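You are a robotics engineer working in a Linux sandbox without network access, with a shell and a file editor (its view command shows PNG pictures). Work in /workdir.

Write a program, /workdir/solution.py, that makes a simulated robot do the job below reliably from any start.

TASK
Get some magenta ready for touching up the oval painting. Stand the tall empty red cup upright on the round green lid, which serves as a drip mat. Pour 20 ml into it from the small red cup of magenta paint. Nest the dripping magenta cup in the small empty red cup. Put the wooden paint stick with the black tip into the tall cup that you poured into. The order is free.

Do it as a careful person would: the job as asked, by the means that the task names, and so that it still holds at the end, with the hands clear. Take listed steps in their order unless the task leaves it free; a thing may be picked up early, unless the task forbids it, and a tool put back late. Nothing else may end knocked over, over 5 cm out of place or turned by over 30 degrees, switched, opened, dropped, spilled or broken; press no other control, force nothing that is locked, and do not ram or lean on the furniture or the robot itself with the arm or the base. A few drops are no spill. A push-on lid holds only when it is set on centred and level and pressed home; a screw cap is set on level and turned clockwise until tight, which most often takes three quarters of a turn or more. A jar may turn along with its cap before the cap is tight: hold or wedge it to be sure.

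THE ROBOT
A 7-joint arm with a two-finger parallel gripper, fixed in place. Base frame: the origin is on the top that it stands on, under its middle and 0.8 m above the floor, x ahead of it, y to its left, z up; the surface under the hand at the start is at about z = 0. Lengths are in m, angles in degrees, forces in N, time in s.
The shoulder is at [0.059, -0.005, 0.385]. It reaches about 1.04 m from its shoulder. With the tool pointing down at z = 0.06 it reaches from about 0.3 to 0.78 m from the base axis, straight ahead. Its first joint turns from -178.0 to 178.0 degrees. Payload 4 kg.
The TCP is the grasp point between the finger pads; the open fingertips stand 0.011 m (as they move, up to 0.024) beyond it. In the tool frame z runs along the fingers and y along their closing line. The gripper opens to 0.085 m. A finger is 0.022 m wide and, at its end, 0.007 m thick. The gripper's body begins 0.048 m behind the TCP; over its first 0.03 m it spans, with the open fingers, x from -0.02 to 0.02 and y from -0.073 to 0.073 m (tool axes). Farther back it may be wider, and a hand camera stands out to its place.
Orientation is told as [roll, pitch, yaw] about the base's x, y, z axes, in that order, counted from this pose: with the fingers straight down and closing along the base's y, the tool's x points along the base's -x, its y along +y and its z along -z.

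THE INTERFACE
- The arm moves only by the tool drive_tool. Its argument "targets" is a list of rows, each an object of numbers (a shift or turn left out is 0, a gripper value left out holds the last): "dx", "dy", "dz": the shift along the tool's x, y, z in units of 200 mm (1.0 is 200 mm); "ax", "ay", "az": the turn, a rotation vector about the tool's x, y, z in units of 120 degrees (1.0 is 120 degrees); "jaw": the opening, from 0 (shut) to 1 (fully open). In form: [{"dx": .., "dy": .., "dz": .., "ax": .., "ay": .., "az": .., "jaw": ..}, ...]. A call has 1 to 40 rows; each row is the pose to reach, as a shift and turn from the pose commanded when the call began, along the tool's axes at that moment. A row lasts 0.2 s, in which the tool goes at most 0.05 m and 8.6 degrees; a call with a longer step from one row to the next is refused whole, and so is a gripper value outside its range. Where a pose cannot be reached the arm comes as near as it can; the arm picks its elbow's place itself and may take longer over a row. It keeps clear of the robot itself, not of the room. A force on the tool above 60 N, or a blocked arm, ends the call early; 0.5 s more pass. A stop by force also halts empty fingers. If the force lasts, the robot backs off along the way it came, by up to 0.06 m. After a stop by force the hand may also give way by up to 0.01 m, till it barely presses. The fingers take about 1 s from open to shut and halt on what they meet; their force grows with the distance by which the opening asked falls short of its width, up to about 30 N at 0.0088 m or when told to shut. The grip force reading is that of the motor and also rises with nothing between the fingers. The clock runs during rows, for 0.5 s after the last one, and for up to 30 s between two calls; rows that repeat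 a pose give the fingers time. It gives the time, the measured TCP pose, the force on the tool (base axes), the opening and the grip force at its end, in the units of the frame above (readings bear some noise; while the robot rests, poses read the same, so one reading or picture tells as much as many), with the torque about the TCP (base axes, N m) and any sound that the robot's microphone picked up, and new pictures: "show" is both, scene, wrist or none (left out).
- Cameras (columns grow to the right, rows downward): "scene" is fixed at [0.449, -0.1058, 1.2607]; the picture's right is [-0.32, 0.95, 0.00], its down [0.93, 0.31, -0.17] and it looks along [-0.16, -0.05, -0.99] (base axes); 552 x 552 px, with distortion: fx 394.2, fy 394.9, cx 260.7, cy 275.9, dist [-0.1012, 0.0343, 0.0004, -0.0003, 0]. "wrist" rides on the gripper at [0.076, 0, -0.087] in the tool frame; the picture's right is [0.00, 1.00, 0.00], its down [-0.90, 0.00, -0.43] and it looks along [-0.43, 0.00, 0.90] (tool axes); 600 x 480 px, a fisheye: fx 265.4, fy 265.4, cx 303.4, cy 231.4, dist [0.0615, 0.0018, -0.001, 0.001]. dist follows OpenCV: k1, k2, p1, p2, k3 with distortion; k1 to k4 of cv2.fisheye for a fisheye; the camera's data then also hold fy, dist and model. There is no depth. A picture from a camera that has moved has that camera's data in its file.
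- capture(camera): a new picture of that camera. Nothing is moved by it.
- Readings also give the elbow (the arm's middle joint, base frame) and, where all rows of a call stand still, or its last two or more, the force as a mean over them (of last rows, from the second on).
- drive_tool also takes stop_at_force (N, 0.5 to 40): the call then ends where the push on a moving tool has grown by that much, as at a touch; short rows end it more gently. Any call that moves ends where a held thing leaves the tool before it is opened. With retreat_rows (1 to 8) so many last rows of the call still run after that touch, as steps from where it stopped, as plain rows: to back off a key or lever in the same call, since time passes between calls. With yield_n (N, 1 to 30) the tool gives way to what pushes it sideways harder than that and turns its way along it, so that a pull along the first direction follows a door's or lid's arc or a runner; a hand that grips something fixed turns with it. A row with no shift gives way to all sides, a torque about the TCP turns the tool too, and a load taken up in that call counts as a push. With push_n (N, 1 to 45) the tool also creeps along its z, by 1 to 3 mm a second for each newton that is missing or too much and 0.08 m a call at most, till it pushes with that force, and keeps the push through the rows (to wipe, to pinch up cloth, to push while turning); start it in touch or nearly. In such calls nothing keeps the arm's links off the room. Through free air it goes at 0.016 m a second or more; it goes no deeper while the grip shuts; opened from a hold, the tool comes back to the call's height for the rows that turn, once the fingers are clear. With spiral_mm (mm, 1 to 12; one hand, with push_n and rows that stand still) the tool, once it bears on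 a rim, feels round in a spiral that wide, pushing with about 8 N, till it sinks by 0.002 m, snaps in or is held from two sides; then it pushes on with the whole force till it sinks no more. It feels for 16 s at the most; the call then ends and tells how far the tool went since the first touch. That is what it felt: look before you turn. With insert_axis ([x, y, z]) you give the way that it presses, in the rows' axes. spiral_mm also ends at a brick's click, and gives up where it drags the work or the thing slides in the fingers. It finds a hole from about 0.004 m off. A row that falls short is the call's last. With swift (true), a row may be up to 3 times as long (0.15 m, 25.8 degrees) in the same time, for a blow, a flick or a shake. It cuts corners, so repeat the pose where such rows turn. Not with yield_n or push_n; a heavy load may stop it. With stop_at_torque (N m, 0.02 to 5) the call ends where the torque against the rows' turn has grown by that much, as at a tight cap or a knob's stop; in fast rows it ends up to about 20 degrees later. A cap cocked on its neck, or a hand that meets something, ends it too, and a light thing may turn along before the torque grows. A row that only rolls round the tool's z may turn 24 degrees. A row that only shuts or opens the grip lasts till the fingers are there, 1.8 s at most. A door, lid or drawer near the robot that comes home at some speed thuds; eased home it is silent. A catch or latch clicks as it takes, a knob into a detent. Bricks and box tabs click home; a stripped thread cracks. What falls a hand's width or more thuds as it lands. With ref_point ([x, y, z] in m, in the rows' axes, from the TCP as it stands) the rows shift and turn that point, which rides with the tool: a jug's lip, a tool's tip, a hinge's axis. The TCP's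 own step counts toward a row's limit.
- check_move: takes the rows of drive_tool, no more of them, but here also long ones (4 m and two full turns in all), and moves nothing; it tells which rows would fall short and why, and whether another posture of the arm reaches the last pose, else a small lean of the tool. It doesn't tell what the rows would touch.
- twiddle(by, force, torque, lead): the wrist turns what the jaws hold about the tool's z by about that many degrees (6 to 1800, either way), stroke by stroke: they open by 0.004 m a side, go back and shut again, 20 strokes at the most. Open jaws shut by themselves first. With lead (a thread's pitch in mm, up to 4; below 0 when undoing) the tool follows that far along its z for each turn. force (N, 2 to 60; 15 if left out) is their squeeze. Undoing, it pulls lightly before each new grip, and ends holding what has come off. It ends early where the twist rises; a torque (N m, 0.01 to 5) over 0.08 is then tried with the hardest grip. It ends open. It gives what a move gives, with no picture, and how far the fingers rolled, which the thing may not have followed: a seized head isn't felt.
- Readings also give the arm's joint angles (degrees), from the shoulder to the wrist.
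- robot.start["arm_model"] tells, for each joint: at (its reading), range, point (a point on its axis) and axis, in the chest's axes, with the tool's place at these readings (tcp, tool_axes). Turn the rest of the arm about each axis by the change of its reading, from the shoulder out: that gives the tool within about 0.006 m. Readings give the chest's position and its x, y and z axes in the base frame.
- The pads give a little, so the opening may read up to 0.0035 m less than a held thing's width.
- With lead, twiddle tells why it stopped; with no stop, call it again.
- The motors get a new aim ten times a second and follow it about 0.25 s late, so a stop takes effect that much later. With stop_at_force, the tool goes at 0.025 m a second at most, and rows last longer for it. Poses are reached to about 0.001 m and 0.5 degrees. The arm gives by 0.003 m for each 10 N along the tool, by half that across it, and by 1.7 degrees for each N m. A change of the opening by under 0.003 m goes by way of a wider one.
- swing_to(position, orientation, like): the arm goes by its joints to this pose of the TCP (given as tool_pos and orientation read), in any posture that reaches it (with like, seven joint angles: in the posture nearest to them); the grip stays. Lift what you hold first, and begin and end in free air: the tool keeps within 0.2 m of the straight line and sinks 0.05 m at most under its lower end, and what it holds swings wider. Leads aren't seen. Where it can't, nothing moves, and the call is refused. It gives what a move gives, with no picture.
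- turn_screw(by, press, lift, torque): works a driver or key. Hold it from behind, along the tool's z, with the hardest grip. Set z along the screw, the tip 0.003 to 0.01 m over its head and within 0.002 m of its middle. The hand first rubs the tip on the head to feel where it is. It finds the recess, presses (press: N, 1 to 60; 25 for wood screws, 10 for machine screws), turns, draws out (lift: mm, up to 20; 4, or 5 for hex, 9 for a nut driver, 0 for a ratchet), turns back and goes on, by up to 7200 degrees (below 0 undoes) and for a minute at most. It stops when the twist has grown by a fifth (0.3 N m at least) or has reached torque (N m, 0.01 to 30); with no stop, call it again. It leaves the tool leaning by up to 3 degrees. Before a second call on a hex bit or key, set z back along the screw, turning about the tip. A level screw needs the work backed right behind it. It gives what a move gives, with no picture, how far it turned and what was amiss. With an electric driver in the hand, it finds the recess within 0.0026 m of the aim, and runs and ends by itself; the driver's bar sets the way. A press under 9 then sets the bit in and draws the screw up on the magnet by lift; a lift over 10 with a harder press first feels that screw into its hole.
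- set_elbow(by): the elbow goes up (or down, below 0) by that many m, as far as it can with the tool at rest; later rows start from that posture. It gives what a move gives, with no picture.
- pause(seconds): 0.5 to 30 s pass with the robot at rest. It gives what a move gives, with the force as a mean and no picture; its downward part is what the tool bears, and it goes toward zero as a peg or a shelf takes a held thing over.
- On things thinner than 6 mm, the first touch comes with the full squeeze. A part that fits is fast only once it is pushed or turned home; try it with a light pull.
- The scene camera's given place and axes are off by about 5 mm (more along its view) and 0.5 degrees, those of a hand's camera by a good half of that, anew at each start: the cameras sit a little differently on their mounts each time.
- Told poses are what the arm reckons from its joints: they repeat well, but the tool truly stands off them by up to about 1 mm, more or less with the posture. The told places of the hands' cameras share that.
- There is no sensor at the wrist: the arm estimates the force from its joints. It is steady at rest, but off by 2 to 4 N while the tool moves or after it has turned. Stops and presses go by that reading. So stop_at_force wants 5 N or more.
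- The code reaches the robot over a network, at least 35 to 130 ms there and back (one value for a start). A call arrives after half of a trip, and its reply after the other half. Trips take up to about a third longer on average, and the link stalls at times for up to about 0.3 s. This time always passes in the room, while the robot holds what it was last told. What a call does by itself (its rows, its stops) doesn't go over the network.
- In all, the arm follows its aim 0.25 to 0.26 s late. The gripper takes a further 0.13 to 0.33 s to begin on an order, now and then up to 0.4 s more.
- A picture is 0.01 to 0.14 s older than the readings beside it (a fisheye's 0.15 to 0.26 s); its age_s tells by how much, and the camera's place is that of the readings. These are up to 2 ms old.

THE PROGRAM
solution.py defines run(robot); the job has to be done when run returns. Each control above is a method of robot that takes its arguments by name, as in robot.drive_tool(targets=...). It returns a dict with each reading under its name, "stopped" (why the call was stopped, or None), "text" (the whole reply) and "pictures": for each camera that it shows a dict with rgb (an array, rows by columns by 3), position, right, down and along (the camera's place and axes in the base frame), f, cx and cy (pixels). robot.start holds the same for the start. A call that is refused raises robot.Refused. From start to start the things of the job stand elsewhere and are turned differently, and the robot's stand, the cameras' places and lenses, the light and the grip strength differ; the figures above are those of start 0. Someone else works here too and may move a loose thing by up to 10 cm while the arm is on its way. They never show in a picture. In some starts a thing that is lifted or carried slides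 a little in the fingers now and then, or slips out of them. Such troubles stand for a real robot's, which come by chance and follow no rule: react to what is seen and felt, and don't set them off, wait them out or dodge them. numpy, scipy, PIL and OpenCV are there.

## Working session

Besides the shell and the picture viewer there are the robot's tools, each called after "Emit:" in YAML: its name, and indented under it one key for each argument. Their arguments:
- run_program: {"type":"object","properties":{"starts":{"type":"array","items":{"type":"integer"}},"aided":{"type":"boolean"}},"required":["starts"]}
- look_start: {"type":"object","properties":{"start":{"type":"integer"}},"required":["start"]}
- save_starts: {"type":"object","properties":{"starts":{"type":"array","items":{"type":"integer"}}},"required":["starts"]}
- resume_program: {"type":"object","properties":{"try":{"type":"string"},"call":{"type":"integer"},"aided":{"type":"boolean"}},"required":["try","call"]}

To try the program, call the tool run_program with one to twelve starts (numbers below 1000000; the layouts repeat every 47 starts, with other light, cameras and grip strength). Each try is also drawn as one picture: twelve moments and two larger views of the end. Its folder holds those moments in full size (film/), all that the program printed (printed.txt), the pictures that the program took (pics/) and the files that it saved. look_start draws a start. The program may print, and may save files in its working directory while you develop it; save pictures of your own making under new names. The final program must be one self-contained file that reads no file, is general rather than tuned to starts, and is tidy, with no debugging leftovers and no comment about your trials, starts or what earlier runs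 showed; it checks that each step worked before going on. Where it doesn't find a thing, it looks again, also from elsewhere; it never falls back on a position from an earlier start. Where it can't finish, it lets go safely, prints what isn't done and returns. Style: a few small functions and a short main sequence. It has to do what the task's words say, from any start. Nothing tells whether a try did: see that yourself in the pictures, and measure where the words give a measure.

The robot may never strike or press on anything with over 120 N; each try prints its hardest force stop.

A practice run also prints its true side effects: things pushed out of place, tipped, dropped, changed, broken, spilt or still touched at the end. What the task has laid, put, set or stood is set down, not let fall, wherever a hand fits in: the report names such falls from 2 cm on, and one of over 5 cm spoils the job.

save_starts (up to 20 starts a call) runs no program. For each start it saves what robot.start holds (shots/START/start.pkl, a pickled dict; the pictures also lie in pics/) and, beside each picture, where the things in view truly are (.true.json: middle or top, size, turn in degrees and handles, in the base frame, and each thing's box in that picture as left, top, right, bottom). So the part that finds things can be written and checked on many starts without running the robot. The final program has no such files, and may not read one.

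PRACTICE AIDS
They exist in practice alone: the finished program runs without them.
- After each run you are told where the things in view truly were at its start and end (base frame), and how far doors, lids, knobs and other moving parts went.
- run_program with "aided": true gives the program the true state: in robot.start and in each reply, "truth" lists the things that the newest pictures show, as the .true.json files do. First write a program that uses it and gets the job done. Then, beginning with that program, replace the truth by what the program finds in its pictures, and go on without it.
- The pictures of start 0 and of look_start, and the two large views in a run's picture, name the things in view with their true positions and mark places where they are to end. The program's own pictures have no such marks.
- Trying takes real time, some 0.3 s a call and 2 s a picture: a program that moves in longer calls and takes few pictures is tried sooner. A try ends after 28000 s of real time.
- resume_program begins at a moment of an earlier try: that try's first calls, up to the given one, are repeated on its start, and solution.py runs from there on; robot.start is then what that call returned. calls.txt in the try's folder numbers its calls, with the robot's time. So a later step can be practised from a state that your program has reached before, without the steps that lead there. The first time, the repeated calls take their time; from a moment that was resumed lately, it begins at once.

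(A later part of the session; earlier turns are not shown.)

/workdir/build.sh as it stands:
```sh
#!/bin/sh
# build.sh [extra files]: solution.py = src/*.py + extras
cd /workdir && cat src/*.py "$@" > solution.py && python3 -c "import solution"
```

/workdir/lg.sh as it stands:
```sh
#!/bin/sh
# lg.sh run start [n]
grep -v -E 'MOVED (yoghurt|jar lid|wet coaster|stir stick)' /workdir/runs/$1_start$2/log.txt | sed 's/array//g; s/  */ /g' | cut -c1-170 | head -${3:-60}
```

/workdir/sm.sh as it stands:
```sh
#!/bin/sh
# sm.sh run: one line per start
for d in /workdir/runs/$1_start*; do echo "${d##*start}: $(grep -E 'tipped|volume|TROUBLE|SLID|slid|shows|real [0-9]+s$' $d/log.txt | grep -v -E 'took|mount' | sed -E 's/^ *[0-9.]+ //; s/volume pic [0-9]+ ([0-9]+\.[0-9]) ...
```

Emit:
run_program:
  starts: [521,530,535,536,537,538,539,540]
  aided: true

```text
start 521: the program ran to its end; ended at 349 s after 184 calls; force stops 0; side effects: none; picture: runs/059_start521/film.png
truly, at the start (base frame, m): mixing cup middle [0.863, -0.278, 0.043], turned 64.0 degrees; tub lid middle [0.32, -0.348, 0.005], turned -160.0 degrees; cup of magenta paint middle [0.586, -0.133, 0.024], turned -19.0 degrees; spare paint cup middle [0.528, -0.384, 0.024], turned -144.0 degrees; paint stick middle [0.524, -0.471, 0.001], turned -142.0 degrees; oval painting middle [0.382, 0.003, 0.063], turned -60.0 degrees; yoghurt pot middle [0.594, 0.075, 0.03], turned 98.0 degrees; cup of yellow paint middle [0.714, -0.169, 0.024], turned -115.0 degrees; cup of purple paint middle [0.654, -0.237, 0.024], turned -114.0 degrees; yoghurt pot middle [0.562, 0.204, 0.03], turned 161.0 degrees; cup of black paint middle [0.587, -0.325, 0.043], turned -45.0 degrees
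truly, at the end (base frame, m): mixing cup middle [0.318, -0.351, 0.053], turned 54.0 degrees; tub lid middle [0.32, -0.348, 0.005], turned -160.0 degrees; cup of magenta paint middle [0.528, -0.387, 0.051], turned 1.0 degrees; spare paint cup middle [0.528, -0.387, 0.024], turned -145.0 degrees; paint stick middle [0.303, -0.363, 0.078], turned -54.0 degrees; yoghurt pot middle [0.343, -0.049, 0.03], turned -145.0 degrees
truly, parts that move: blower switch slides from 0 (shut) to 9 (open) mm: 0 at the start, 0 to 0 on the way, 0 at the end; spinner platter turns from 0 (shut) to 360 (open) degrees: 0 at the start, 0 to 0 on the way, 0 at the end; spinner knob turns from 0 (shut) to 90 (open) degrees: 0 at the start, 0 to 0 on the way, 0 at the end; medium pump slides from 0 (shut) to 13 (open) mm: -0 at the start, -0 to -0 on the way, -0 at the end; small spray bottle trigger turns from 0 (shut) to 20 (open) degrees: -0 at the start, -0 to -0 on the way, -0 at the end; kitchen scale tare button slides from 0 (shut) to 2 (open) mm: -0 at the start, -0 to -0 on the way, -0 at the end; dial turns from 0 (shut) to 355 (open) degrees: 0 at the start, 0 to 0 on the way, 0 at the end

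start 530: the program ran to its end; ended at 359 s after 184 calls; force stops 0; side effects: none; picture: runs/059_start530/film.png
truly, at the start (base frame, m): mixing cup middle [0.022, -0.495, 0.043], turned -150.0 degrees; tub lid middle [0.732, 0.076, 0.005], turned 68.0 degrees; cup of magenta paint middle [0.474, -0.273, 0.024], turned -19.0 degrees; spare paint cup middle [0.454, -0.374, 0.024], turned -82.0 degrees; paint stick middle [0.432, -0.096, 0.001], turned 88.0 degrees; cup of purple paint middle [0.32, -0.295, 0.024], turned 111.0 degrees; cup of black paint middle [0.305, -0.185, 0.043], turned 180.0 degrees; cup of yellow paint middle [0.325, -0.385, 0.024], turned 110.0 degrees; oval painting middle [0.682, -0.273, 0.063], turned 165.0 degrees; yoghurt pot middle [0.583, -0.473, 0.03], turned -37.0 degrees; sponge middle [0.31, -0.524, 0.016]; kitchen scale middle [0.13, -0.24, 0.009], turned 180.0 degrees
truly, at the end (base frame, m): mixing cup middle [0.734, 0.074, 0.053], turned 22.0 degrees; tub lid middle [0.732, 0.076, 0.005], turned 68.0 degrees; cup of magenta paint middle [0.455, -0.375, 0.052], turned -30.0 degrees; spare paint cup middle [0.455, -0.375, 0.024], turned -82.0 degrees; paint stick middle [0.749, 0.085, 0.078], turned 130.0 degrees; oval painting middle [0.682, -0.273, 0.063], turned 165.0 degrees; cup of black paint middle [0.305, -0.185, 0.043], turned 180.0 degrees
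truly, parts that move: small spray bottle trigger turns from 0 (shut) to 20 (open) degrees: -0 at the start, -0 to -0 on the way, -0 at the end; medium pump slides from 0 (shut) to 13 (open) mm: -0 at the start, -0 to -0 on the way, -0 at the end; kitchen scale tare button slides from 0 (shut) to 2 (open) mm: -0 at the start, -0 to -0 on the way, -0 at the end; dial turns from 0 (shut) to 355 (open) degrees: 0 at the start, 0 to 0 on the way, 0 at the end
stand_tall_cup: the tall cup is no longer where it was

start 535: the program ran to its end; ended at 327 s after 162 calls; force stops 0; side effects: none; picture: runs/059_start535/film.png
truly, at the start (base frame, m): mixing cup middle [0.931, -0.173, 0.043], turned -7.0 degrees; tub lid middle [0.196, -0.306, 0.005], turned -161.0 degrees; cup of magenta paint middle [0.498, -0.17, 0.024], turned 36.0 degrees; spare paint cup middle [0.648, -0.015, 0.024], turned 120.0 degrees; paint stick middle [0.349, -0.356, 0.001], turned 79.0 degrees; cup of black paint middle [0.552, -0.29, 0.043], turned -45.0 degrees; cup of purple paint middle [0.619, -0.201, 0.024], turned -114.0 degrees; cup of yellow paint middle [0.679, -0.134, 0.024], turned -115.0 degrees; kitchen scale middle [0.714, -0.374, 0.009], turned -45.0 degrees; kitchen scale tare button middle [0.692, -0.474, 0.019], slid to -0.0 (shut 0.0, open 0.002); oval painting middle [0.347, 0.039, 0.063], turned -60.0 degrees
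truly, at the end (base frame, m): mixing cup middle [0.2, -0.306, 0.053], turned -127.0 degrees; tub lid middle [0.196, -0.306, 0.005], turned -161.0 degrees; cup of magenta paint middle [0.649, -0.016, 0.052], turned 83.0 degrees; spare paint cup middle [0.649, -0.015, 0.024], turned 120.0 degrees; paint stick middle [0.188, -0.32, 0.078], turned -40.0 degrees
truly, parts that move: kitchen scale tare button slides from 0 (shut) to 2 (open) mm: -0 at the start, -0 to -0 on the way, -0 at the end; blower switch slides from 0 (shut) to 9 (open) mm: 0 at the start, 0 to 0 on the way, 0 at the end; spinner platter turns from 0 (shut) to 360 (open) degrees: 0 at the start, 0 to 0 on the way, 0 at the end; medium pump slides from 0 (shut) to 13 (open) mm: -0 at the start, -0 to -0 on the way, -0 at the end; small spray bottle trigger turns from 0 (shut) to 20 (open) degrees: -0 at the start, -0 to -0 on the way, -0 at the end; dial turns from 0 (shut) to 355 (open) degrees: 0 at the start, 0 to 0 on the way, 0 at the end

start 536: the program ran to its end; ended at 345 s after 165 calls; force stops 0; side effects: none; picture: runs/059_start536/film.png
truly, at the start (base frame, m): mixing cup middle [0.921, -0.349, 0.043], turned 137.0 degrees; tub lid middle [0.246, -0.324, 0.005], turned -69.0 degrees; cup of magenta paint middle [0.673, -0.052, 0.024], turned -37.0 degrees; spare paint cup middle [0.576, -0.117, 0.024], turned 115.0 degrees; paint stick middle [0.495, -0.485, 0.001], turned 40.0 degrees
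truly, at the end (base frame, m): mixing cup middle [0.247, -0.325, 0.053], turned 36.0 degrees; tub lid middle [0.246, -0.324, 0.005], turned -69.0 degrees; cup of magenta paint middle [0.578, -0.118, 0.052], turned -16.0 degrees; spare paint cup middle [0.578, -0.118, 0.024], turned 115.0 degrees; paint stick middle [0.24, -0.341, 0.078], turned -24.0 degrees
truly, parts that move: blower switch slides from 0 (shut) to 9 (open) mm: 0 at the start, 0 to 0 on the way, 0 at the end; spinner platter turns from 0 (shut) to 360 (open) degrees: 0 at the start, 0 to 0 on the way, 0 at the end; spinner knob turns from 0 (shut) to 90 (open) degrees: 0 at the start, 0 to 0 on the way, 0 at the end; medium pump slides from 0 (shut) to 13 (open) mm: -0 at the start, -0 to -0 on the way, -0 at the end; small spray bottle trigger turns from 0 (shut) to 20 (open) degrees: -0 at the start, -0 to -0 on the way, -0 at the end; kitchen scale tare button slides from 0 (shut) to 2 (open) mm: -0 at the start, -0 to -0 on the way, -0 at the end; dial turns from 0 (shut) to 355 (open) degrees: 0 at the start, 0 to 0 on the way, 0 at the end

start 537: the program ran to its end; ended at 369 s after 195 calls; force stops 0; side effects: none; picture: runs/059_start537/film.png
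truly, at the start (base frame, m): mixing cup middle [0.904, -0.263, 0.043], turned -27.0 degrees; tub lid middle [0.35, -0.344, 0.005], turned 99.0 degrees; cup of magenta paint middle [0.453, -0.261, 0.024], turned -19.0 degrees; spare paint cup middle [0.653, -0.121, 0.024], turned -142.0 degrees; paint stick middle [0.509, -0.515, 0.001], turned 40.0 degrees; cup of black paint middle [0.587, -0.325, 0.043], turned -45.0 degrees; yoghurt pot middle [0.343, -0.049, 0.03], turned -145.0 degrees; oval painting middle [0.382, 0.003, 0.063], turned -60.0 degrees; cup of purple paint middle [0.654, -0.237, 0.024], turned -114.0 degrees
truly, at the end (base frame, m): mixing cup middle [0.353, -0.346, 0.053], turned -96.0 degrees; tub lid middle [0.35, -0.344, 0.005], turned 99.0 degrees; cup of magenta paint middle [0.651, -0.121, 0.052], turned -25.0 degrees; spare paint cup middle [0.651, -0.121, 0.024], turned -141.0 degrees; paint stick middle [0.369, -0.336, 0.078], turned 119.0 degrees; yoghurt pot middle [0.343, -0.049, 0.03], turned -145.0 degrees; oval painting middle [0.382, 0.003, 0.063], turned -60.0 degrees
truly, parts that move: blower switch slides from 0 (shut) to 9 (open) mm: 0 at the start, 0 to 0 on the way, 0 at the end; spinner platter turns from 0 (shut) to 360 (open) degrees: 0 at the start, 0 to 0 on the way, 0 at the end; spinner knob turns from 0 (shut) to 90 (open) degrees: 0 at the start, 0 to 0 on the way, 0 at the end; medium pump slides from 0 (shut) to 13 (open) mm: -0 at the start, -0 to -0 on the way, -0 at the end; small spray bottle trigger turns from 0 (shut) to 20 (open) degrees: -0 at the start, -0 to -0 on the way, -0 at the end; kitchen scale tare button slides from 0 (shut) to 2 (open) mm: -0 at the start, -0 to -0 on the way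, -0 at the end; dial turns from 0 (shut) to 355 (open) degrees: 0 at the start, 0 to 0 on the way, 0 at the end
add_stick: stopped in row 24: the held thing left the tool; the commanded pose is now the measured one

start 538: the program ran to its end; ended at 424 s after 226 calls; force stops 0; side effects: none; picture: runs/059_start538/film.png
truly, at the start (base frame, m): mixing cup middle [0.818, -0.219, 0.043], turned 52.0 degrees; tub lid middle [0.193, -0.199, 0.005], turned -145.0 degrees; cup of magenta paint middle [0.473, -0.135, 0.024], turned 30.0 degrees; spare paint cup middle [0.323, -0.177, 0.024], turned 4.0 degrees; paint stick middle [0.471, -0.554, 0.001], turned 73.0 degrees; oval painting middle [0.311, 0.074, 0.063], turned -60.0 degrees; yoghurt pot middle [0.523, 0.145, 0.03], turned 98.0 degrees; cup of purple paint middle [0.583, -0.166, 0.024], turned -114.0 degrees; cup of yellow paint middle [0.644, -0.099, 0.024], turned -115.0 degrees; cup of black paint middle [0.516, -0.254, 0.043], turned -45.0 degrees
truly, at the end (base frame, m): mixing cup middle [0.195, -0.201, 0.053], turned -27.0 degrees; tub lid middle [0.193, -0.199, 0.005], turned -145.0 degrees; cup of magenta paint middle [0.32, -0.178, 0.053], turned 61.0 degrees; spare paint cup middle [0.32, -0.178, 0.024], turned 4.0 degrees; paint stick middle [0.204, -0.185, 0.078], turned -27.0 degrees
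truly, parts that move: blower switch slides from 0 (shut) to 9 (open) mm: 0 at the start, 0 to 0 on the way, 0 at the end; kitchen scale tare button slides from 0 (shut) to 2 (open) mm: -0 at the start, -0 to -0 on the way, -0 at the end; medium pump slides from 0 (shut) to 13 (open) mm: -0 at the start, -0 to -0 on the way, -0 at the end; small spray bottle trigger turns from 0 (shut) to 20 (open) degrees: -0 at the start, -0 to -0 on the way, -0 at the end; dial turns from 0 (shut) to 355 (open) degrees: 0 at the start, 0 to 0 on the way, 0 at the end
stand_tall_cup: the tall cup is no longer where it was
add_stick: stopped in row 22: the held thing left the tool; the commanded pose is now the measured one

start 539: the program ran to its end; ended at 319 s after 160 calls; force stops 0; side effects: none; picture: runs/059_start539/film.png
truly, at the start (base frame, m): mixing cup middle [0.906, -0.292, 0.043], turned 128.0 degrees; tub lid middle [0.28, -0.421, 0.005], turned -48.0 degrees; cup of magenta paint middle [0.618, 0.006, 0.024], turned -54.0 degrees; spare paint cup middle [0.448, -0.414, 0.024], turned 141.0 degrees; paint stick middle [0.484, -0.252, 0.001], turned 133.0 degrees; oval painting middle [0.347, 0.039, 0.063], turned -60.0 degrees; cup of black paint middle [0.552, -0.29, 0.043], turned -45.0 degrees; cup of purple paint middle [0.619, -0.201, 0.024], turned -114.0 degrees; cup of yellow paint middle [0.679, -0.134, 0.024], turned -115.0 degrees; yoghurt pot middle [0.558, 0.11, 0.03], turned 98.0 degrees
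truly, at the end (base frame, m): mixing cup middle [0.281, -0.42, 0.053], turned 49.0 degrees; tub lid middle [0.28, -0.421, 0.005], turned -48.0 degrees; cup of magenta paint middle [0.448, -0.417, 0.052], turned -54.0 degrees; spare paint cup middle [0.448, -0.417, 0.024], turned 141.0 degrees; paint stick middle [0.264, -0.429, 0.078], turned -59.0 degrees
truly, parts that move: blower switch slides from 0 (shut) to 9 (open) mm: 0 at the start, 0 to 0 on the way, 0 at the end; spinner platter turns from 0 (shut) to 360 (open) degrees: 0 at the start, 0 to 0 on the way, 0 at the end; medium pump slides from 0 (shut) to 13 (open) mm: -0 at the start, -0 to -0 on the way, -0 at the end; small spray bottle trigger turns from 0 (shut) to 20 (open) degrees: -0 at the start, -0 to -0 on the way, -0 at the end; kitchen scale tare button slides from 0 (shut) to 2 (open) mm: -0 at the start, -0 to -0 on the way, -0 at the end; dial turns from 0 (shut) to 355 (open) degrees: 0 at the start, 0 to 0 on the way, 0 at the end

start 540: the program ran to its end; ended at 372 s after 189 calls; force stops 0; side effects: none; picture: runs/059_start540/film.png
truly, at the start (base frame, m): mixing cup middle [0.909, -0.176, 0.043], turned -171.0 degrees; tub lid middle [0.176, -0.269, 0.005], turned 42.0 degrees; cup of magenta paint middle [0.71, 0.005, 0.024], turned 48.0 degrees; spare paint cup middle [0.311, -0.385, 0.024], turned -142.0 degrees; paint stick middle [0.309, -0.522, 0.001], turned 11.0 degrees; oval painting middle [0.347, -0.032, 0.063], turned -60.0 degrees; yoghurt pot middle [0.558, 0.039, 0.03], turned 98.0 degrees; yoghurt pot middle [0.526, 0.168, 0.03], turned 161.0 degrees; jar lid middle [0.672, 0.248, 0.092], turned -53.0 degrees; jar lid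 middle [0.583, 0.346, 0.092], turned -23.0 degrees
truly, at the end (base frame, m): mixing cup middle [0.175, -0.269, 0.053], turned 67.0 degrees; tub lid middle [0.176, -0.269, 0.005], turned 42.0 degrees; cup of magenta paint middle [0.309, -0.386, 0.051], turned -63.0 degrees; spare paint cup middle [0.309, -0.386, 0.024], turned -141.0 degrees; paint stick middle [0.163, -0.283, 0.078], turned -41.0 degrees
truly, parts that move: blower switch slides from 0 (shut) to 9 (open) mm: 0 at the start, 0 to 0 on the way, 0 at the end; spinner platter turns from 0 (shut) to 360 (open) degrees: 0 at the start, 0 to 0 on the way, 0 at the end; spinner knob turns from 0 (shut) to 90 (open) degrees: 0 at the start, 0 to 0 on the way, 0 at the end; medium pump slides from 0 (shut) to 13 (open) mm: -0 at the start, -0 to -0 on the way, -0 at the end; small spray bottle trigger turns from 0 (shut) to 20 (open) degrees: -0 at the start, -0 to -0 on the way, -0 at the end; kitchen scale tare button slides from 0 (shut) to 2 (open) mm: -0 at the start, -0 to -0 on the way, -0 at the end
stand_tall_cup: the tall cup is no longer where it was
```

```bash
cd /workdir; ./sm.sh 059 | cut -c1-300; ./build.sh; cp solution.py sol_060.py; grep -c "development wrapper" solution.py; echo; ./lg.sh 059 537 90 | tail -24; echo; ./lg.sh 059 538 100 | tail -26
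```

```text
521: tipped 60;vol 19.4;approach TROUBLE the hand has no clear way there;grasp TROUBLE the hand has no clear way there;slid paint stick [-0.095  0.055  0.   ];stick shows True;real 816s;
530: !the tall cup is no longer where it was;tipped 60;vol 19.7;stick shows True;real 813s;
535: tipped 60;vol 20.1;stick shows True;real 773s;
536: magen-SLID;tipped 61;vol 20.0;stick shows True;real 816s;
537: tipped 60;vol 19.4;!stopped in row 24: the held thing left;stick shows False;stick shows True;real 839s;
538: !the tall cup is no longer where it was;tipped 60;vol 20.0;!stopped in row 22: the held thing left;stick shows False;stick shows True;real 901s;
539: tipped 60;vol 18.3;stick shows True;real 772s;
540: !the tall cup is no longer where it was;tipped 60;vol 19.6;stick shows True;real 860s;
0

 277.7 hold paint stick pic 41 gap 0.0183 track 1.00 [-0.8 -0.1 -0.1] [ 0. 0. -0.] err (([-0.1, -1. , -0.9]), 0) nom 1 
 286.9 stop: stopped in row 24: the held thing left the tool; the commanded pose is [0.2652, -0.3324, 0.2741]
 286.9 approach TROUBLE stopped in row 24: the held thing left the tool; the commanded pose is now the measured one
 292.1 released
 298.0 search tall cup pic 43 0.86 (([-1.6, 0.4, -0.5]), 0)
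 298.0 stick shows False
 298.0 confirm green lid pic 43 True 0.84 (([-0.3, -1.5, 0. ]), 0)
 306.6 search paint stick pic 46 0.83 (([-0.2, -0.2, -1. ]), 0)
 310.7 unwind
 320.1 approach #0/6 cost 0.81 swivel -114 tilt -12 q [-67 42 0 123 -47 16 -66] 
 320.1 confirm paint stick pic 47 True 0.95 (([ 0.6, 1.2, -1. ]), 0)
 322.0 confirm paint stick pic 48 True 0.97 (([ 0.5, 1.4, -1. ]), 0)
 327.6 stop: stopped in row 10: the force on the tool changed by as much as was ask [0.2836, -0.3306, 0.0251]
 332.1 took paint stick 0.0183 3.1 real 34s
 335.3 hold paint stick pic 50 gap 0.0183 track 0.99 [ 1. -0.5 0.6] [0.3 0.1 0.3] err (([0.4, 1.1, 0.2]), 0) nom 0 
 335.3 sidestep [-0.021 0.021 0. ] at [ 0.282 -0.331 0.099] 0.1s
 343.1 approach #0/143 cost 0.18 swivel -74 tilt -76 q [-54 36 11 86 -31 60 -82] 
 343.1 hold paint stick pic 51 gap 0.0183 track 0.97 [-1.6 2.5 -1.7] [-0.3 0.3 -1.2] err (([-0.1, -0.7, -2.2]), 8) nom 9 
 343.1 confirm tall cup pic 51 True 0.92 (([-0.8, 0.2, -0.5]), 0)
 358.7 released
 368.6 search tall cup pic 53 0.56 (([-1.6, -0.6, -0.5]), 0)
 368.6 stick shows True
 368.6 confirm green lid pic 53 True 0.81 (([-0.2, -2. , 0. ]), 0)
 368.6 real 839s

 336.6 approach TROUBLE stopped in row 22: the held thing left the tool; the commanded pose is now the measured one
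 341.7 released
 349.3 search tall cup pic 49 0.86 (([-0.4, -0.7, -0.5]), 0)
 354.7 unwind
 354.7 stick shows False
 354.7 confirm green lid pic 49 True 0.82 (([ 0.9, -1. , 0. ]), 0)
 362.4 search paint stick pic 52 0.00 -
 362.4 search paint stick pic 52 0.97 (([ 0.2, -1.6, -1. ]), 180)
 366.5 unwind
 375.4 approach #0/8 cost 0.44 swivel -122 tilt 12 q [ -26 44 23 119 -14 27 -110] 
 375.4 confirm paint stick pic 53 True 1.00 (([ 1. , 0.1, -1. ]), 180)
 377.1 confirm paint stick pic 54 True 1.00 (([ 1.2, 0.2, -1. ]), 180)
 382.5 stop: stopped in row 10: the force on the tool changed by as much as was ask [0.2761, -0.276, 0.0253]
 386.3 took paint stick 0.0183 4.1 real 26s
 389.1 track 0.02 [ 0.7 3.8 -1.7] [-0.4 0.1 1.1]
 389.1 hold paint stick pic 56 gap 0.0181 track 0.02 [ 0.7 3.8 -1.7] [-0.4 0.1 1.1] err (([ 0.7, -0.3, -0.9]), 180) nom 0 
 396.3 approach #0/112 cost 0.15 swivel -33 tilt -52 q [-64 18 -4 119 -19 55 -48] 
 396.3 track 0.05 [-2.6 -4.1 -1.1] [ 0.6 0.3 -1.1]
 396.3 hold paint stick pic 57 gap 0.0181 track 0.05 [-2.6 -4.1 -1.1] [ 0.6 0.3 -1.1] err (([-0.1, -1.3, 2.7]), 145) nom 32 
 396.3 confirm tall cup pic 57 True 0.90 (([-0.9, -0.8, -0.5]), 0)
 410.2 released
 418.8 search tall cup pic 59 0.66 (([-1.1, -0.2, -0.5]), 0)
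 423.6 unwind
 423.6 stick shows True
 423.6 confirm green lid pic 59 True 0.83 (([ 0.3, -0.8, 0. ]), 0)
 423.6 real 901s
```

Emit:
run_program:
  starts: [541,542,543,544,545,546,547,548,549,550,551,552]
  aided: false

```text
start 541: the program ran to its end; ended at 431 s after 211 calls; force stops 0; side effects: none; picture: runs/060_start541/film.png
truly, at the start (base frame, m): mixing cup middle [0.947, -0.152, 0.043], turned -77.0 degrees; tub lid middle [0.369, -0.31, 0.005], turned -70.0 degrees; cup of magenta paint middle [0.507, -0.261, 0.024], turned 48.0 degrees; spare paint cup middle [0.531, -0.45, 0.024], turned 17.0 degrees; paint stick middle [0.519, -0.585, 0.001], turned -56.0 degrees; cup of black paint middle [0.587, -0.325, 0.043], turned -45.0 degrees; cup of purple paint middle [0.654, -0.237, 0.024], turned -114.0 degrees; oval painting middle [0.382, 0.003, 0.063], turned -60.0 degrees; cup of yellow paint middle [0.714, -0.169, 0.024], turned -115.0 degrees
truly, at the end (base frame, m): mixing cup middle [0.365, -0.31, 0.053], turned -77.0 degrees; tub lid middle [0.369, -0.31, 0.005], turned -70.0 degrees; cup of magenta paint middle [0.532, -0.451, 0.051], turned 118.0 degrees; spare paint cup middle [0.532, -0.451, 0.024], turned 16.0 degrees; paint stick middle [0.378, -0.296, 0.078], turned 139.0 degrees; yoghurt pot middle [0.343, -0.049, 0.03], turned -145.0 degrees; oval painting middle [0.382, 0.003, 0.063], turned -60.0 degrees
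truly, parts that move: blower switch slides from 0 (shut) to 9 (open) mm: 0 at the start, 0 to 0 on the way, 0 at the end; spinner platter turns from 0 (shut) to 360 (open) degrees: 0 at the start, 0 to 0 on the way, 0 at the end; spinner knob turns from 0 (shut) to 90 (open) degrees: 0 at the start, 0 to 0 on the way, 0 at the end; medium pump slides from 0 (shut) to 13 (open) mm: -0 at the start, -0 to -0 on the way, -0 at the end; small spray bottle trigger turns from 0 (shut) to 20 (open) degrees: -0 at the start, -0 to -0 on the way, -0 at the end; kitchen scale tare button slides from 0 (shut) to 2 (open) mm: -0 at the start, -0 to -0 on the way, -0 at the end; dial turns from 0 (shut) to 355 (open) degrees: 0 at the start, 0 to 0 on the way, 0 at the end

start 542: the program ran to its end; ended at 353 s after 174 calls; force stops 0; side effects: none; picture: runs/060_start542/film.png
truly, at the start (base frame, m): mixing cup middle [0.101, -0.398, 0.043], turned 3.0 degrees; tub lid middle [0.721, -0.015, 0.005], turned -143.0 degrees; cup of magenta paint middle [0.441, -0.4, 0.024], turned 118.0 degrees; spare paint cup middle [0.466, -0.217, 0.024], turned -6.0 degrees; paint stick middle [0.362, -0.076, 0.001], turned 72.0 degrees; small spray bottle trigger middle [-0.05, -0.299, 0.18], turned to -0.0 degrees (shut 0.0, open 20.0); cup of yellow paint middle [0.325, -0.385, 0.024], turned 110.0 degrees; cup of purple paint middle [0.32, -0.295, 0.024], turned 111.0 degrees; medium pump middle [-0.01, -0.6, 0.196], slid to -0.0 (shut 0.0, open 0.013); kitchen scale middle [0.13, -0.24, 0.009], turned 180.0 degrees; sponge middle [0.31, -0.524, 0.016]; cup of black paint middle [0.305, -0.185, 0.043], turned 180.0 degrees; small spray bottle middle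 [-0.05, -0.33, 0.112], turned -90.0 degrees; kitchen roll middle [0.15, -0.685, 0.115], turned 180.0 degrees; kitchen scale tare button middle [0.075, -0.154, 0.019], slid to -0.0 (shut 0.0, open 0.002); stick pot middle [0.31, -0.65, 0.049], turned 180.0 degrees
truly, at the end (base frame, m): mixing cup middle [0.718, -0.014, 0.053], turned -117.0 degrees; tub lid middle [0.721, -0.015, 0.005], turned -143.0 degrees; cup of magenta paint middle [0.459, -0.218, 0.051], turned 98.0 degrees; spare paint cup middle [0.459, -0.218, 0.024], turned -6.0 degrees; paint stick middle [0.735, -0.022, 0.078], turned 64.0 degrees; oval painting middle [0.682, -0.273, 0.063], turned 165.0 degrees; cup of black paint middle [0.305, -0.185, 0.043], turned 180.0 degrees; cup of purple paint middle [0.32, -0.295, 0.024], turned 111.0 degrees; yoghurt pot middle [0.583, -0.473, 0.03], turned -37.0 degrees
truly, parts that move: small spray bottle trigger turns from 0 (shut) to 20 (open) degrees: -0 at the start, -0 to -0 on the way, -0 at the end; medium pump slides from 0 (shut) to 13 (open) mm: -0 at the start, -0 to -0 on the way, -0 at the end; kitchen scale tare button slides from 0 (shut) to 2 (open) mm: -0 at the start, -0 to -0 on the way, -0 at the end; dial turns from 0 (shut) to 355 (open) degrees: 0 at the start, 0 to 0 on the way, 0 at the end

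start 543: the program ran to its end; ended at 387 s after 179 calls; force stops 0; side effects: none; picture: runs/060_start543/film.png
truly, at the start (base frame, m): mixing cup middle [0.41, -0.463, 0.043], turned 25.0 degrees; tub lid middle [0.032, 0.254, 0.005], turned -64.0 degrees; cup of magenta paint middle [0.397, -0.103, 0.024], turned -22.0 degrees; spare paint cup middle [0.03, -0.241, 0.024], turned -38.0 degrees; paint stick middle [-0.075, -0.39, 0.001], turned -46.0 degrees; small spray bottle trigger middle [0.299, -0.55, 0.18], turned to -0.0 degrees (shut 0.0, open 20.0); dial middle [0.18, -0.54, 0.048], turned to 0.0 degrees (shut 0.0, open 355.0); kitchen scale tare button middle [0.154, -0.425, 0.019], slid to -0.0 (shut 0.0, open 0.002); kitchen timer middle [0.18, -0.54, 0.017], turned -80.0 degrees; small spray bottle middle [0.33, -0.55, 0.112], turned 0.0 degrees; kitchen scale middle [0.24, -0.37, 0.009], turned -90.0 degrees; cup of black paint middle [0.185, -0.195, 0.043], turned -90.0 degrees
truly, at the end (base frame, m): mixing cup middle [0.036, 0.258, 0.053], turned 5.0 degrees; tub lid middle [0.032, 0.254, 0.005], turned -64.0 degrees; cup of magenta paint middle [0.031, -0.238, 0.053], turned 179.0 degrees; spare paint cup middle [0.03, -0.238, 0.024], turned -37.0 degrees; paint stick middle [0.017, 0.262, 0.078], turned -102.0 degrees; mouth tube middle [0.271, 0.522, 0.011], turned -86.0 degrees; wet coaster middle [0.245, 0.705, 0.063], turned 110.0 degrees; oval painting middle [0.273, 0.182, 0.063], turned -105.0 degrees; yoghurt pot middle [0.245, 0.705, 0.03], turned 30.0 degrees; blower cord middle [0.186, 0.708, 0.006]
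truly, parts that move: small spray bottle trigger turns from 0 (shut) to 20 (open) degrees: -0 at the start, -0 to -0 on the way, -0 at the end; dial turns from 0 (shut) to 355 (open) degrees: 0 at the start, 0 to 0 on the way, 0 at the end; kitchen scale tare button slides from 0 (shut) to 2 (open) mm: -0 at the start, -0 to -0 on the way, -0 at the end; blower switch slides from 0 (shut) to 9 (open) mm: 0 at the start, 0 to 0 on the way, 0 at the end; medium pump slides from 0 (shut) to 13 (open) mm: -0 at the start, -0 to -0 on the way, -0 at the end

start 544: the program ran to its end; ended at 318 s after 161 calls; force stops 0; side effects: none; picture: runs/060_start544/film.png
truly, at the start (base frame, m): mixing cup middle [0.863, -0.232, 0.043], turned 110.0 degrees; tub lid middle [0.335, -0.208, 0.005], turned 129.0 degrees; cup of magenta paint middle [0.57, -0.109, 0.024], turned -76.0 degrees; spare paint cup middle [0.459, -0.402, 0.024], turned -138.0 degrees; paint stick middle [0.212, -0.323, 0.001], turned -16.0 degrees; oval painting middle [0.347, 0.039, 0.063], turned -60.0 degrees; yoghurt pot middle [0.558, 0.11, 0.03], turned 98.0 degrees; yoghurt pot middle [0.526, 0.239, 0.03], turned 161.0 degrees; jar lid middle [0.672, 0.318, 0.092], turned -53.0 degrees; jar lid middle [0.583, 0.417, 0.092], turned -23.0 degrees; varnish jar middle [0.672, 0.318, 0.048], turned -53.0 degrees; jar lid middle [0.51, 0.459, 0.092], turned -41.0 degrees; jar of black paint middle [0.583, 0.417, 0.048], turned -23.0 degrees
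truly, at the end (base frame, m): mixing cup middle [0.337, -0.21, 0.053], turned 130.0 degrees; tub lid middle [0.335, -0.208, 0.005], turned 129.0 degrees; cup of magenta paint middle [0.459, -0.402, 0.051], turned -75.0 degrees; spare paint cup middle [0.459, -0.402, 0.024], turned -138.0 degrees; paint stick middle [0.354, -0.204, 0.078], turned 108.0 degrees
truly, parts that move: blower switch slides from 0 (shut) to 9 (open) mm: 0 at the start, 0 to 0 on the way, 0 at the end; spinner platter turns from 0 (shut) to 360 (open) degrees: 0 at the start, 0 to 0 on the way, 0 at the end; kitchen scale tare button slides from 0 (shut) to 2 (open) mm: -0 at the start, -0 to -0 on the way, -0 at the end; medium pump slides from 0 (shut) to 13 (open) mm: -0 at the start, -0 to -0 on the way, -0 at the end; small spray bottle trigger turns from 0 (shut) to 20 (open) degrees: -0 at the start, -0 to -0 on the way, -0 at the end; dial turns from 0 (shut) to 355 (open) degrees: 0 at the start, 0 to 0 on the way, 0 at the end

start 545: the program ran to its end; ended at 307 s after 158 calls; force stops 0; side effects: none; picture: runs/060_start545/film.png
truly, at the start (base frame, m): mixing cup middle [0.897, -0.105, 0.043], turned 43.0 degrees; tub lid middle [0.492, -0.171, 0.005], turned 57.0 degrees; cup of magenta paint middle [0.649, -0.012, 0.024], turned 26.0 degrees; spare paint cup middle [0.499, -0.369, 0.024], turned -136.0 degrees; paint stick middle [0.417, -0.491, 0.001], turned -145.0 degrees; cup of black paint middle [0.552, -0.29, 0.043], turned -45.0 degrees; cup of purple paint middle [0.619, -0.201, 0.024], turned -114.0 degrees; kitchen scale tare button middle [0.692, -0.474, 0.019], slid to -0.0 (shut 0.0, open 0.002); kitchen scale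 middle [0.714, -0.374, 0.009], turned -45.0 degrees
truly, at the end (base frame, m): mixing cup middle [0.495, -0.167, 0.053], turned -16.0 degrees; tub lid middle [0.492, -0.171, 0.005], turned 57.0 degrees; cup of magenta paint middle [0.5, -0.369, 0.052], turned -64.0 degrees; spare paint cup middle [0.5, -0.369, 0.024], turned -135.0 degrees; paint stick middle [0.5, -0.149, 0.078], turned 163.0 degrees; cup of black paint middle [0.552, -0.29, 0.043], turned -45.0 degrees; oval painting middle [0.347, 0.039, 0.063], turned -60.0 degrees; cup of purple paint middle [0.619, -0.201, 0.024], turned -114.0 degrees
truly, parts that move: kitchen scale tare button slides from 0 (shut) to 2 (open) mm: -0 at the start, -0 to -0 on the way, -0 at the end; blower switch slides from 0 (shut) to 9 (open) mm: 0 at the start, 0 to 0 on the way, 0 at the end; spinner platter turns from 0 (shut) to 360 (open) degrees: 0 at the start, 0 to 0 on the way, 0 at the end; medium pump slides from 0 (shut) to 13 (open) mm: -0 at the start, -0 to -0 on the way, -0 at the end; small spray bottle trigger turns from 0 (shut) to 20 (open) degrees: -0 at the start, -0 to -0 on the way, -0 at the end; dial turns from 0 (shut) to 355 (open) degrees: 0 at the start, 0 to 0 on the way, 0 at the end

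start 546: the program ran to its end; ended at 308 s after 159 calls; force stops 0; side effects: none; picture: runs/060_start546/film.png
truly, at the start (base frame, m): mixing cup middle [0.829, -0.164, 0.043], turned 41.0 degrees; tub lid middle [0.275, -0.404, 0.005], turned -124.0 degrees; cup of magenta paint middle [0.491, -0.138, 0.024], turned 111.0 degrees; spare paint cup middle [0.387, -0.213, 0.024], turned -119.0 degrees; paint stick middle [0.48, -0.446, 0.001], turned -108.0 degrees; cup of black paint middle [0.552, -0.29, 0.043], turned -45.0 degrees; cup of purple paint middle [0.619, -0.202, 0.024], turned -114.0 degrees; cup of yellow paint middle [0.679, -0.134, 0.024], turned -115.0 degrees; kitchen scale middle [0.714, -0.375, 0.009], turned -45.0 degrees; oval painting middle [0.347, 0.039, 0.063], turned -60.0 degrees
truly, at the end (base frame, m): mixing cup middle [0.276, -0.401, 0.053], turned -99.0 degrees; tub lid middle [0.275, -0.404, 0.005], turned -125.0 degrees; cup of magenta paint middle [0.388, -0.213, 0.052], turned 146.0 degrees; spare paint cup middle [0.388, -0.213, 0.024], turned -119.0 degrees; paint stick middle [0.293, -0.392, 0.077], turned 117.0 degrees
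truly, parts that move: blower switch slides from 0 (shut) to 9 (open) mm: 0 at the start, 0 to 0 on the way, 0 at the end; spinner platter turns from 0 (shut) to 360 (open) degrees: 0 at the start, 0 to 0 on the way, 0 at the end; medium pump slides from 0 (shut) to 13 (open) mm: -0 at the start, -0 to -0 on the way, -0 at the end; small spray bottle trigger turns from 0 (shut) to 20 (open) degrees: -0 at the start, -0 to -0 on the way, -0 at the end; kitchen scale tare button slides from 0 (shut) to 2 (open) mm: -0 at the start, -0 to -0 on the way, -0 at the end; dial turns from 0 (shut) to 355 (open) degrees: 0 at the start, 0 to 0 on the way, 0 at the end

start 547: the program ran to its end; ended at 316 s after 160 calls; force stops 0; side effects: none; picture: runs/060_start547/film.png
truly, at the start (base frame, m): mixing cup middle [0.89, -0.225, 0.043], turned -11.0 degrees; tub lid middle [0.308, -0.372, 0.005], turned -176.0 degrees; cup of magenta paint middle [0.504, -0.203, 0.024], turned -82.0 degrees; spare paint cup middle [0.319, -0.22, 0.024], turned 121.0 degrees; paint stick middle [0.388, -0.508, 0.001], turned 75.0 degrees; cup of black paint middle [0.552, -0.36, 0.043], turned -45.0 degrees; yoghurt pot middle [0.308, -0.085, 0.03], turned -145.0 degrees; oval painting middle [0.347, -0.032, 0.063], turned -60.0 degrees
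truly, at the end (base frame, m): mixing cup middle [0.306, -0.374, 0.053], turned -21.0 degrees; tub lid middle [0.308, -0.372, 0.005], turned -176.0 degrees; cup of magenta paint middle [0.318, -0.219, 0.053], turned 16.0 degrees; spare paint cup middle [0.318, -0.219, 0.024], turned 122.0 degrees; paint stick middle [0.3, -0.391, 0.077], turned -19.0 degrees
truly, parts that move: blower switch slides from 0 (shut) to 9 (open) mm: 0 at the start, 0 to 0 on the way, 0 at the end; spinner platter turns from 0 (shut) to 360 (open) degrees: 0 at the start, 0 to 0 on the way, 0 at the end; spinner knob turns from 0 (shut) to 90 (open) degrees: 0 at the start, 0 to 0 on the way, 0 at the end; medium pump slides from 0 (shut) to 13 (open) mm: -0 at the start, -0 to -0 on the way, -0 at the end; small spray bottle trigger turns from 0 (shut) to 20 (open) degrees: -0 at the start, -0 to -0 on the way, -0 at the end; kitchen scale tare button slides from 0 (shut) to 2 (open) mm: -0 at the start, -0 to -0 on the way, -0 at the end; dial turns from 0 (shut) to 355 (open) degrees: 0 at the start, 0 to 0 on the way, 0 at the end

start 548: the program ran to its end; ended at 340 s after 187 calls; force stops 0; side effects: none; picture: runs/060_start548/film.png
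truly, at the start (base frame, m): mixing cup middle [0.94, -0.19, 0.043], turned 76.0 degrees; tub lid middle [0.289, -0.381, 0.005], turned -149.0 degrees; cup of magenta paint middle [0.605, -0.148, 0.024], turned -39.0 degrees; spare paint cup middle [0.344, -0.225, 0.024], turned -152.0 degrees; paint stick middle [0.47, -0.444, 0.001], turned -146.0 degrees
truly, at the end (base frame, m): mixing cup middle [0.289, -0.378, 0.053], turned -36.0 degrees; tub lid middle [0.289, -0.381, 0.005], turned -149.0 degrees; cup of magenta paint middle [0.344, -0.226, 0.053], turned 54.0 degrees; spare paint cup middle [0.344, -0.226, 0.024], turned -152.0 degrees; paint stick middle [0.272, -0.385, 0.078], turned -67.0 degrees; yoghurt pot middle [0.343, -0.049, 0.03], turned -145.0 degrees
truly, parts that move: blower switch slides from 0 (shut) to 9 (open) mm: 0 at the start, 0 to 0 on the way, 0 at the end; spinner platter turns from 0 (shut) to 360 (open) degrees: 0 at the start, 0 to 0 on the way, 0 at the end; spinner knob turns from 0 (shut) to 90 (open) degrees: 0 at the start, 0 to 0 on the way, 0 at the end; medium pump slides from 0 (shut) to 13 (open) mm: -0 at the start, -0 to -0 on the way, -0 at the end; small spray bottle trigger turns from 0 (shut) to 20 (open) degrees: -0 at the start, -0 to -0 on the way, -0 at the end; kitchen scale tare button slides from 0 (shut) to 2 (open) mm: -0 at the start, -0 to -0 on the way, -0 at the end; dial turns from 0 (shut) to 355 (open) degrees: 0 at the start, 0 to 0 on the way, 0 at the end
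stand_tall_cup: the tall cup is no longer where it was

start 549: the program ran to its end; ended at 395 s after 203 calls; force stops 0; side effects: none; picture: runs/060_start549/film.png
truly, at the start (base frame, m): mixing cup middle [0.146, -0.536, 0.043], turned -161.0 degrees; tub lid middle [0.762, 0.012, 0.005], turned -2.0 degrees; cup of magenta paint middle [0.419, -0.329, 0.024], turned 118.0 degrees; spare paint cup middle [0.264, -0.096, 0.024], turned -2.0 degrees; paint stick middle [0.492, 0.106, 0.001], turned 116.0 degrees; cup of yellow paint middle [0.325, -0.385, 0.024], turned 110.0 degrees; cup of purple paint middle [0.32, -0.295, 0.024], turned 111.0 degrees; cup of black paint middle [0.305, -0.185, 0.043], turned 180.0 degrees; sponge middle [0.31, -0.524, 0.016]; yoghurt pot middle [0.593, -0.29, 0.03], turned -40.0 degrees; yoghurt pot middle [0.583, -0.473, 0.03], turned -37.0 degrees; oval painting middle [0.682, -0.273, 0.063], turned 165.0 degrees; stick pot middle [0.31, -0.65, 0.049], turned 180.0 degrees; kitchen scale middle [0.13, -0.24, 0.009], turned 180.0 degrees
truly, at the end (base frame, m): mixing cup middle [0.761, 0.01, 0.053], turned -31.0 degrees; tub lid middle [0.762, 0.012, 0.005], turned -2.0 degrees; cup of magenta paint middle [0.264, -0.096, 0.052], turned 86.0 degrees; spare paint cup middle [0.264, -0.096, 0.024], turned -2.0 degrees; paint stick middle [0.776, 0.002, 0.078], turned 61.0 degrees; oval painting middle [0.682, -0.273, 0.063], turned 165.0 degrees; cup of black paint middle [0.305, -0.185, 0.043], turned 180.0 degrees; yoghurt pot middle [0.583, -0.473, 0.03], turned -37.0 degrees; cup of purple paint middle [0.32, -0.295, 0.024], turned 111.0 degrees
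truly, parts that move: medium pump slides from 0 (shut) to 13 (open) mm: -0 at the start, -0 to -0 on the way, -0 at the end; dial turns from 0 (shut) to 355 (open) degrees: 0 at the start, 0 to 0 on the way, 0 at the end; kitchen scale tare button slides from 0 (shut) to 2 (open) mm: -0 at the start, -0 to -0 on the way, -0 at the end; small spray bottle trigger turns from 0 (shut) to 20 (open) degrees: -0 at the start, -0 to -0 on the way, -0 at the end
nest_cups: the magenta cup sits askew in the fingers

start 550: the program ran to its end; ended at 353 s after 190 calls; force stops 0; side effects: none; picture: runs/060_start550/film.png
truly, at the start (base frame, m): mixing cup middle [0.878, -0.173, 0.043], turned -11.0 degrees; tub lid middle [0.303, -0.323, 0.005], turned -8.0 degrees; cup of magenta paint middle [0.527, -0.088, 0.024], turned 165.0 degrees; spare paint cup middle [0.413, -0.208, 0.024], turned 83.0 degrees; paint stick middle [0.519, -0.459, 0.001], turned 93.0 degrees; oval painting middle [0.347, 0.039, 0.063], turned -60.0 degrees; yoghurt pot middle [0.558, 0.11, 0.03], turned 98.0 degrees; yoghurt pot middle [0.526, 0.239, 0.03], turned 161.0 degrees
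truly, at the end (base frame, m): mixing cup middle [0.306, -0.321, 0.053], turned -110.0 degrees; tub lid middle [0.303, -0.323, 0.005], turned -8.0 degrees; cup of magenta paint middle [0.412, -0.207, 0.052], turned 177.0 degrees; spare paint cup middle [0.412, -0.207, 0.024], turned 82.0 degrees; paint stick middle [0.324, -0.316, 0.078], turned 107.0 degrees; yoghurt pot middle [0.308, -0.014, 0.03], turned -145.0 degrees
truly, parts that move: blower switch slides from 0 (shut) to 9 (open) mm: 0 at the start, 0 to 0 on the way, 0 at the end; spinner platter turns from 0 (shut) to 360 (open) degrees: 0 at the start, 0 to 0 on the way, 0 at the end; medium pump slides from 0 (shut) to 13 (open) mm: -0 at the start, -0 to -0 on the way, -0 at the end; small spray bottle trigger turns from 0 (shut) to 20 (open) degrees: -0 at the start, -0 to -0 on the way, -0 at the end; kitchen scale tare button slides from 0 (shut) to 2 (open) mm: -0 at the start, -0 to -0 on the way, -0 at the end; dial turns from 0 (shut) to 355 (open) degrees: 0 at the start, 0 to 0 on the way, 0 at the end; spinner knob turns from 0 (shut) to 90 (open) degrees: 0 at the start, 0 to 0 on the way, 0 at the end

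start 551: the program ran to its end; ended at 337 s after 165 calls; force stops 0; side effects: none; picture: runs/060_start551/film.png
truly, at the start (base frame, m): mixing cup middle [0.948, -0.229, 0.043], turned 79.0 degrees; tub lid middle [0.179, -0.368, 0.005], turned -169.0 degrees; cup of magenta paint middle [0.701, -0.053, 0.024], turned -46.0 degrees; spare paint cup middle [0.518, -0.15, 0.024], turned 170.0 degrees; paint stick middle [0.436, -0.541, 0.001], turned -30.0 degrees; oval painting middle [0.347, -0.032, 0.063], turned -60.0 degrees; yoghurt pot middle [0.558, 0.039, 0.03], turned 98.0 degrees; yoghurt pot middle [0.526, 0.168, 0.03], turned 161.0 degrees; jar lid middle [0.672, 0.248, 0.092], turned -53.0 degrees
truly, at the end (base frame, m): mixing cup middle [0.181, -0.37, 0.053], turned -41.0 degrees; tub lid middle [0.179, -0.368, 0.005], turned -169.0 degrees; cup of magenta paint middle [0.52, -0.157, 0.053], turned -48.0 degrees; spare paint cup middle [0.519, -0.157, 0.024], turned 175.0 degrees; paint stick middle [0.166, -0.379, 0.078], turned -59.0 degrees; yoghurt pot middle [0.308, -0.085, 0.03], turned -145.0 degrees
truly, parts that move: blower switch slides from 0 (shut) to 9 (open) mm: 0 at the start, 0 to 0 on the way, 0 at the end; spinner platter turns from 0 (shut) to 360 (open) degrees: 0 at the start, 0 to 0 on the way, 0 at the end; spinner knob turns from 0 (shut) to 90 (open) degrees: 0 at the start, 0 to 0 on the way, 0 at the end; medium pump slides from 0 (shut) to 13 (open) mm: -0 at the start, -0 to -0 on the way, -0 at the end; small spray bottle trigger turns from 0 (shut) to 20 (open) degrees: -0 at the start, -0 to -0 on the way, -0 at the end; kitchen scale tare button slides from 0 (shut)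 to 2 (open) mm: -0 at the start, -0 to -0 on the way, -0 at the end; dial turns from 0 (shut) to 355 (open) degrees: 0 at the start, 0 to 0 on the way, 0 at the end

start 552: the program ran to its end; ended at 560 s after 407 calls; force stops 0; side effects: cup mix tipped; cup mix was dropped, not set down; picture: runs/060_start552/film.png
truly, at the start (base frame, m): mixing cup middle [0.465, -0.803, 0.043], turned -56.0 degrees; tub lid middle [0.144, -0.269, 0.005], turned 147.0 degrees; cup of magenta paint middle [0.413, -0.35, 0.024], turned -29.0 degrees; spare paint cup middle [0.072, -0.38, 0.024], turned 132.0 degrees; paint stick middle [-0.014, -0.588, 0.001], turned 20.0 degrees; cup of purple paint middle [0.295, -0.48, 0.024], turned -159.0 degrees; cup of black paint middle [0.185, -0.495, 0.043], turned -90.0 degrees; cup of yellow paint middle [0.385, -0.475, 0.024], turned -160.0 degrees; oval painting middle [0.272, -0.118, 0.063], turned -105.0 degrees; yoghurt pot middle [0.472, -0.217, 0.03], turned 53.0 degrees; sponge middle [0.524, -0.489, 0.016]
truly, at the end (base frame, m): mixing cup middle [0.209, -0.56, 0.034], turned 25.0 degrees; tub lid middle [0.164, -0.349, 0.005], turned 147.0 degrees; cup of magenta paint middle [0.413, -0.35, 0.024], turned -29.0 degrees; spare paint cup middle [0.072, -0.38, 0.024], turned 132.0 degrees; paint stick middle [-0.014, -0.588, 0.001], turned 20.0 degrees; cup of black paint middle [0.185, -0.495, 0.043], turned -90.0 degrees; cup of purple paint middle [0.295, -0.48, 0.024], turned -159.0 degrees; cup of yellow paint middle [0.385, -0.475, 0.024], turned -160.0 degrees; kitchen scale middle [0.24, -0.67, 0.009], turned -90.0 degrees; oval painting middle [0.272, -0.118, 0.063],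 turned -105.0 degrees
truly, parts that move: blower switch slides from 0 (shut) to 9 (open) mm: 0 at the start, 0 to 0 on the way, 0 at the end; spinner knob turns from 0 (shut) to 90 (open) degrees: 0 at the start, 0 to 0 on the way, 0 at the end; spinner platter turns from 0 (shut) to 360 (open) degrees: 0 at the start, 0 to 0 on the way, 0 at the end; kitchen scale tare button slides from 0 (shut) to 2 (open) mm: -0 at the start, -0 to -0 on the way, -0 at the end; small spray bottle trigger turns from 0 (shut) to 20 (open) degrees: -0 at the start, -0 to -0 on the way, -0 at the end; medium pump slides from 0 (shut) to 13 (open) mm: -0 at the start, -0 to -0 on the way, -0 at the end; dial turns from 0 (shut) to 355 (open) degrees: 0 at the start, 0 to 0 on the way, 0 at the end
stand_tall_cup: the fingertips found nothing to touch
stand_tall_cup: the tall cup is not in the fingers
stand_tall_cup: the tall cup is not to be seen
stand_tall_cup: the tall cup is not to be seen
stand_tall_cup: the tall cup is not to be seen
Not done: stand_tall_cup, pour_paint, nest_cups, add_stick
```

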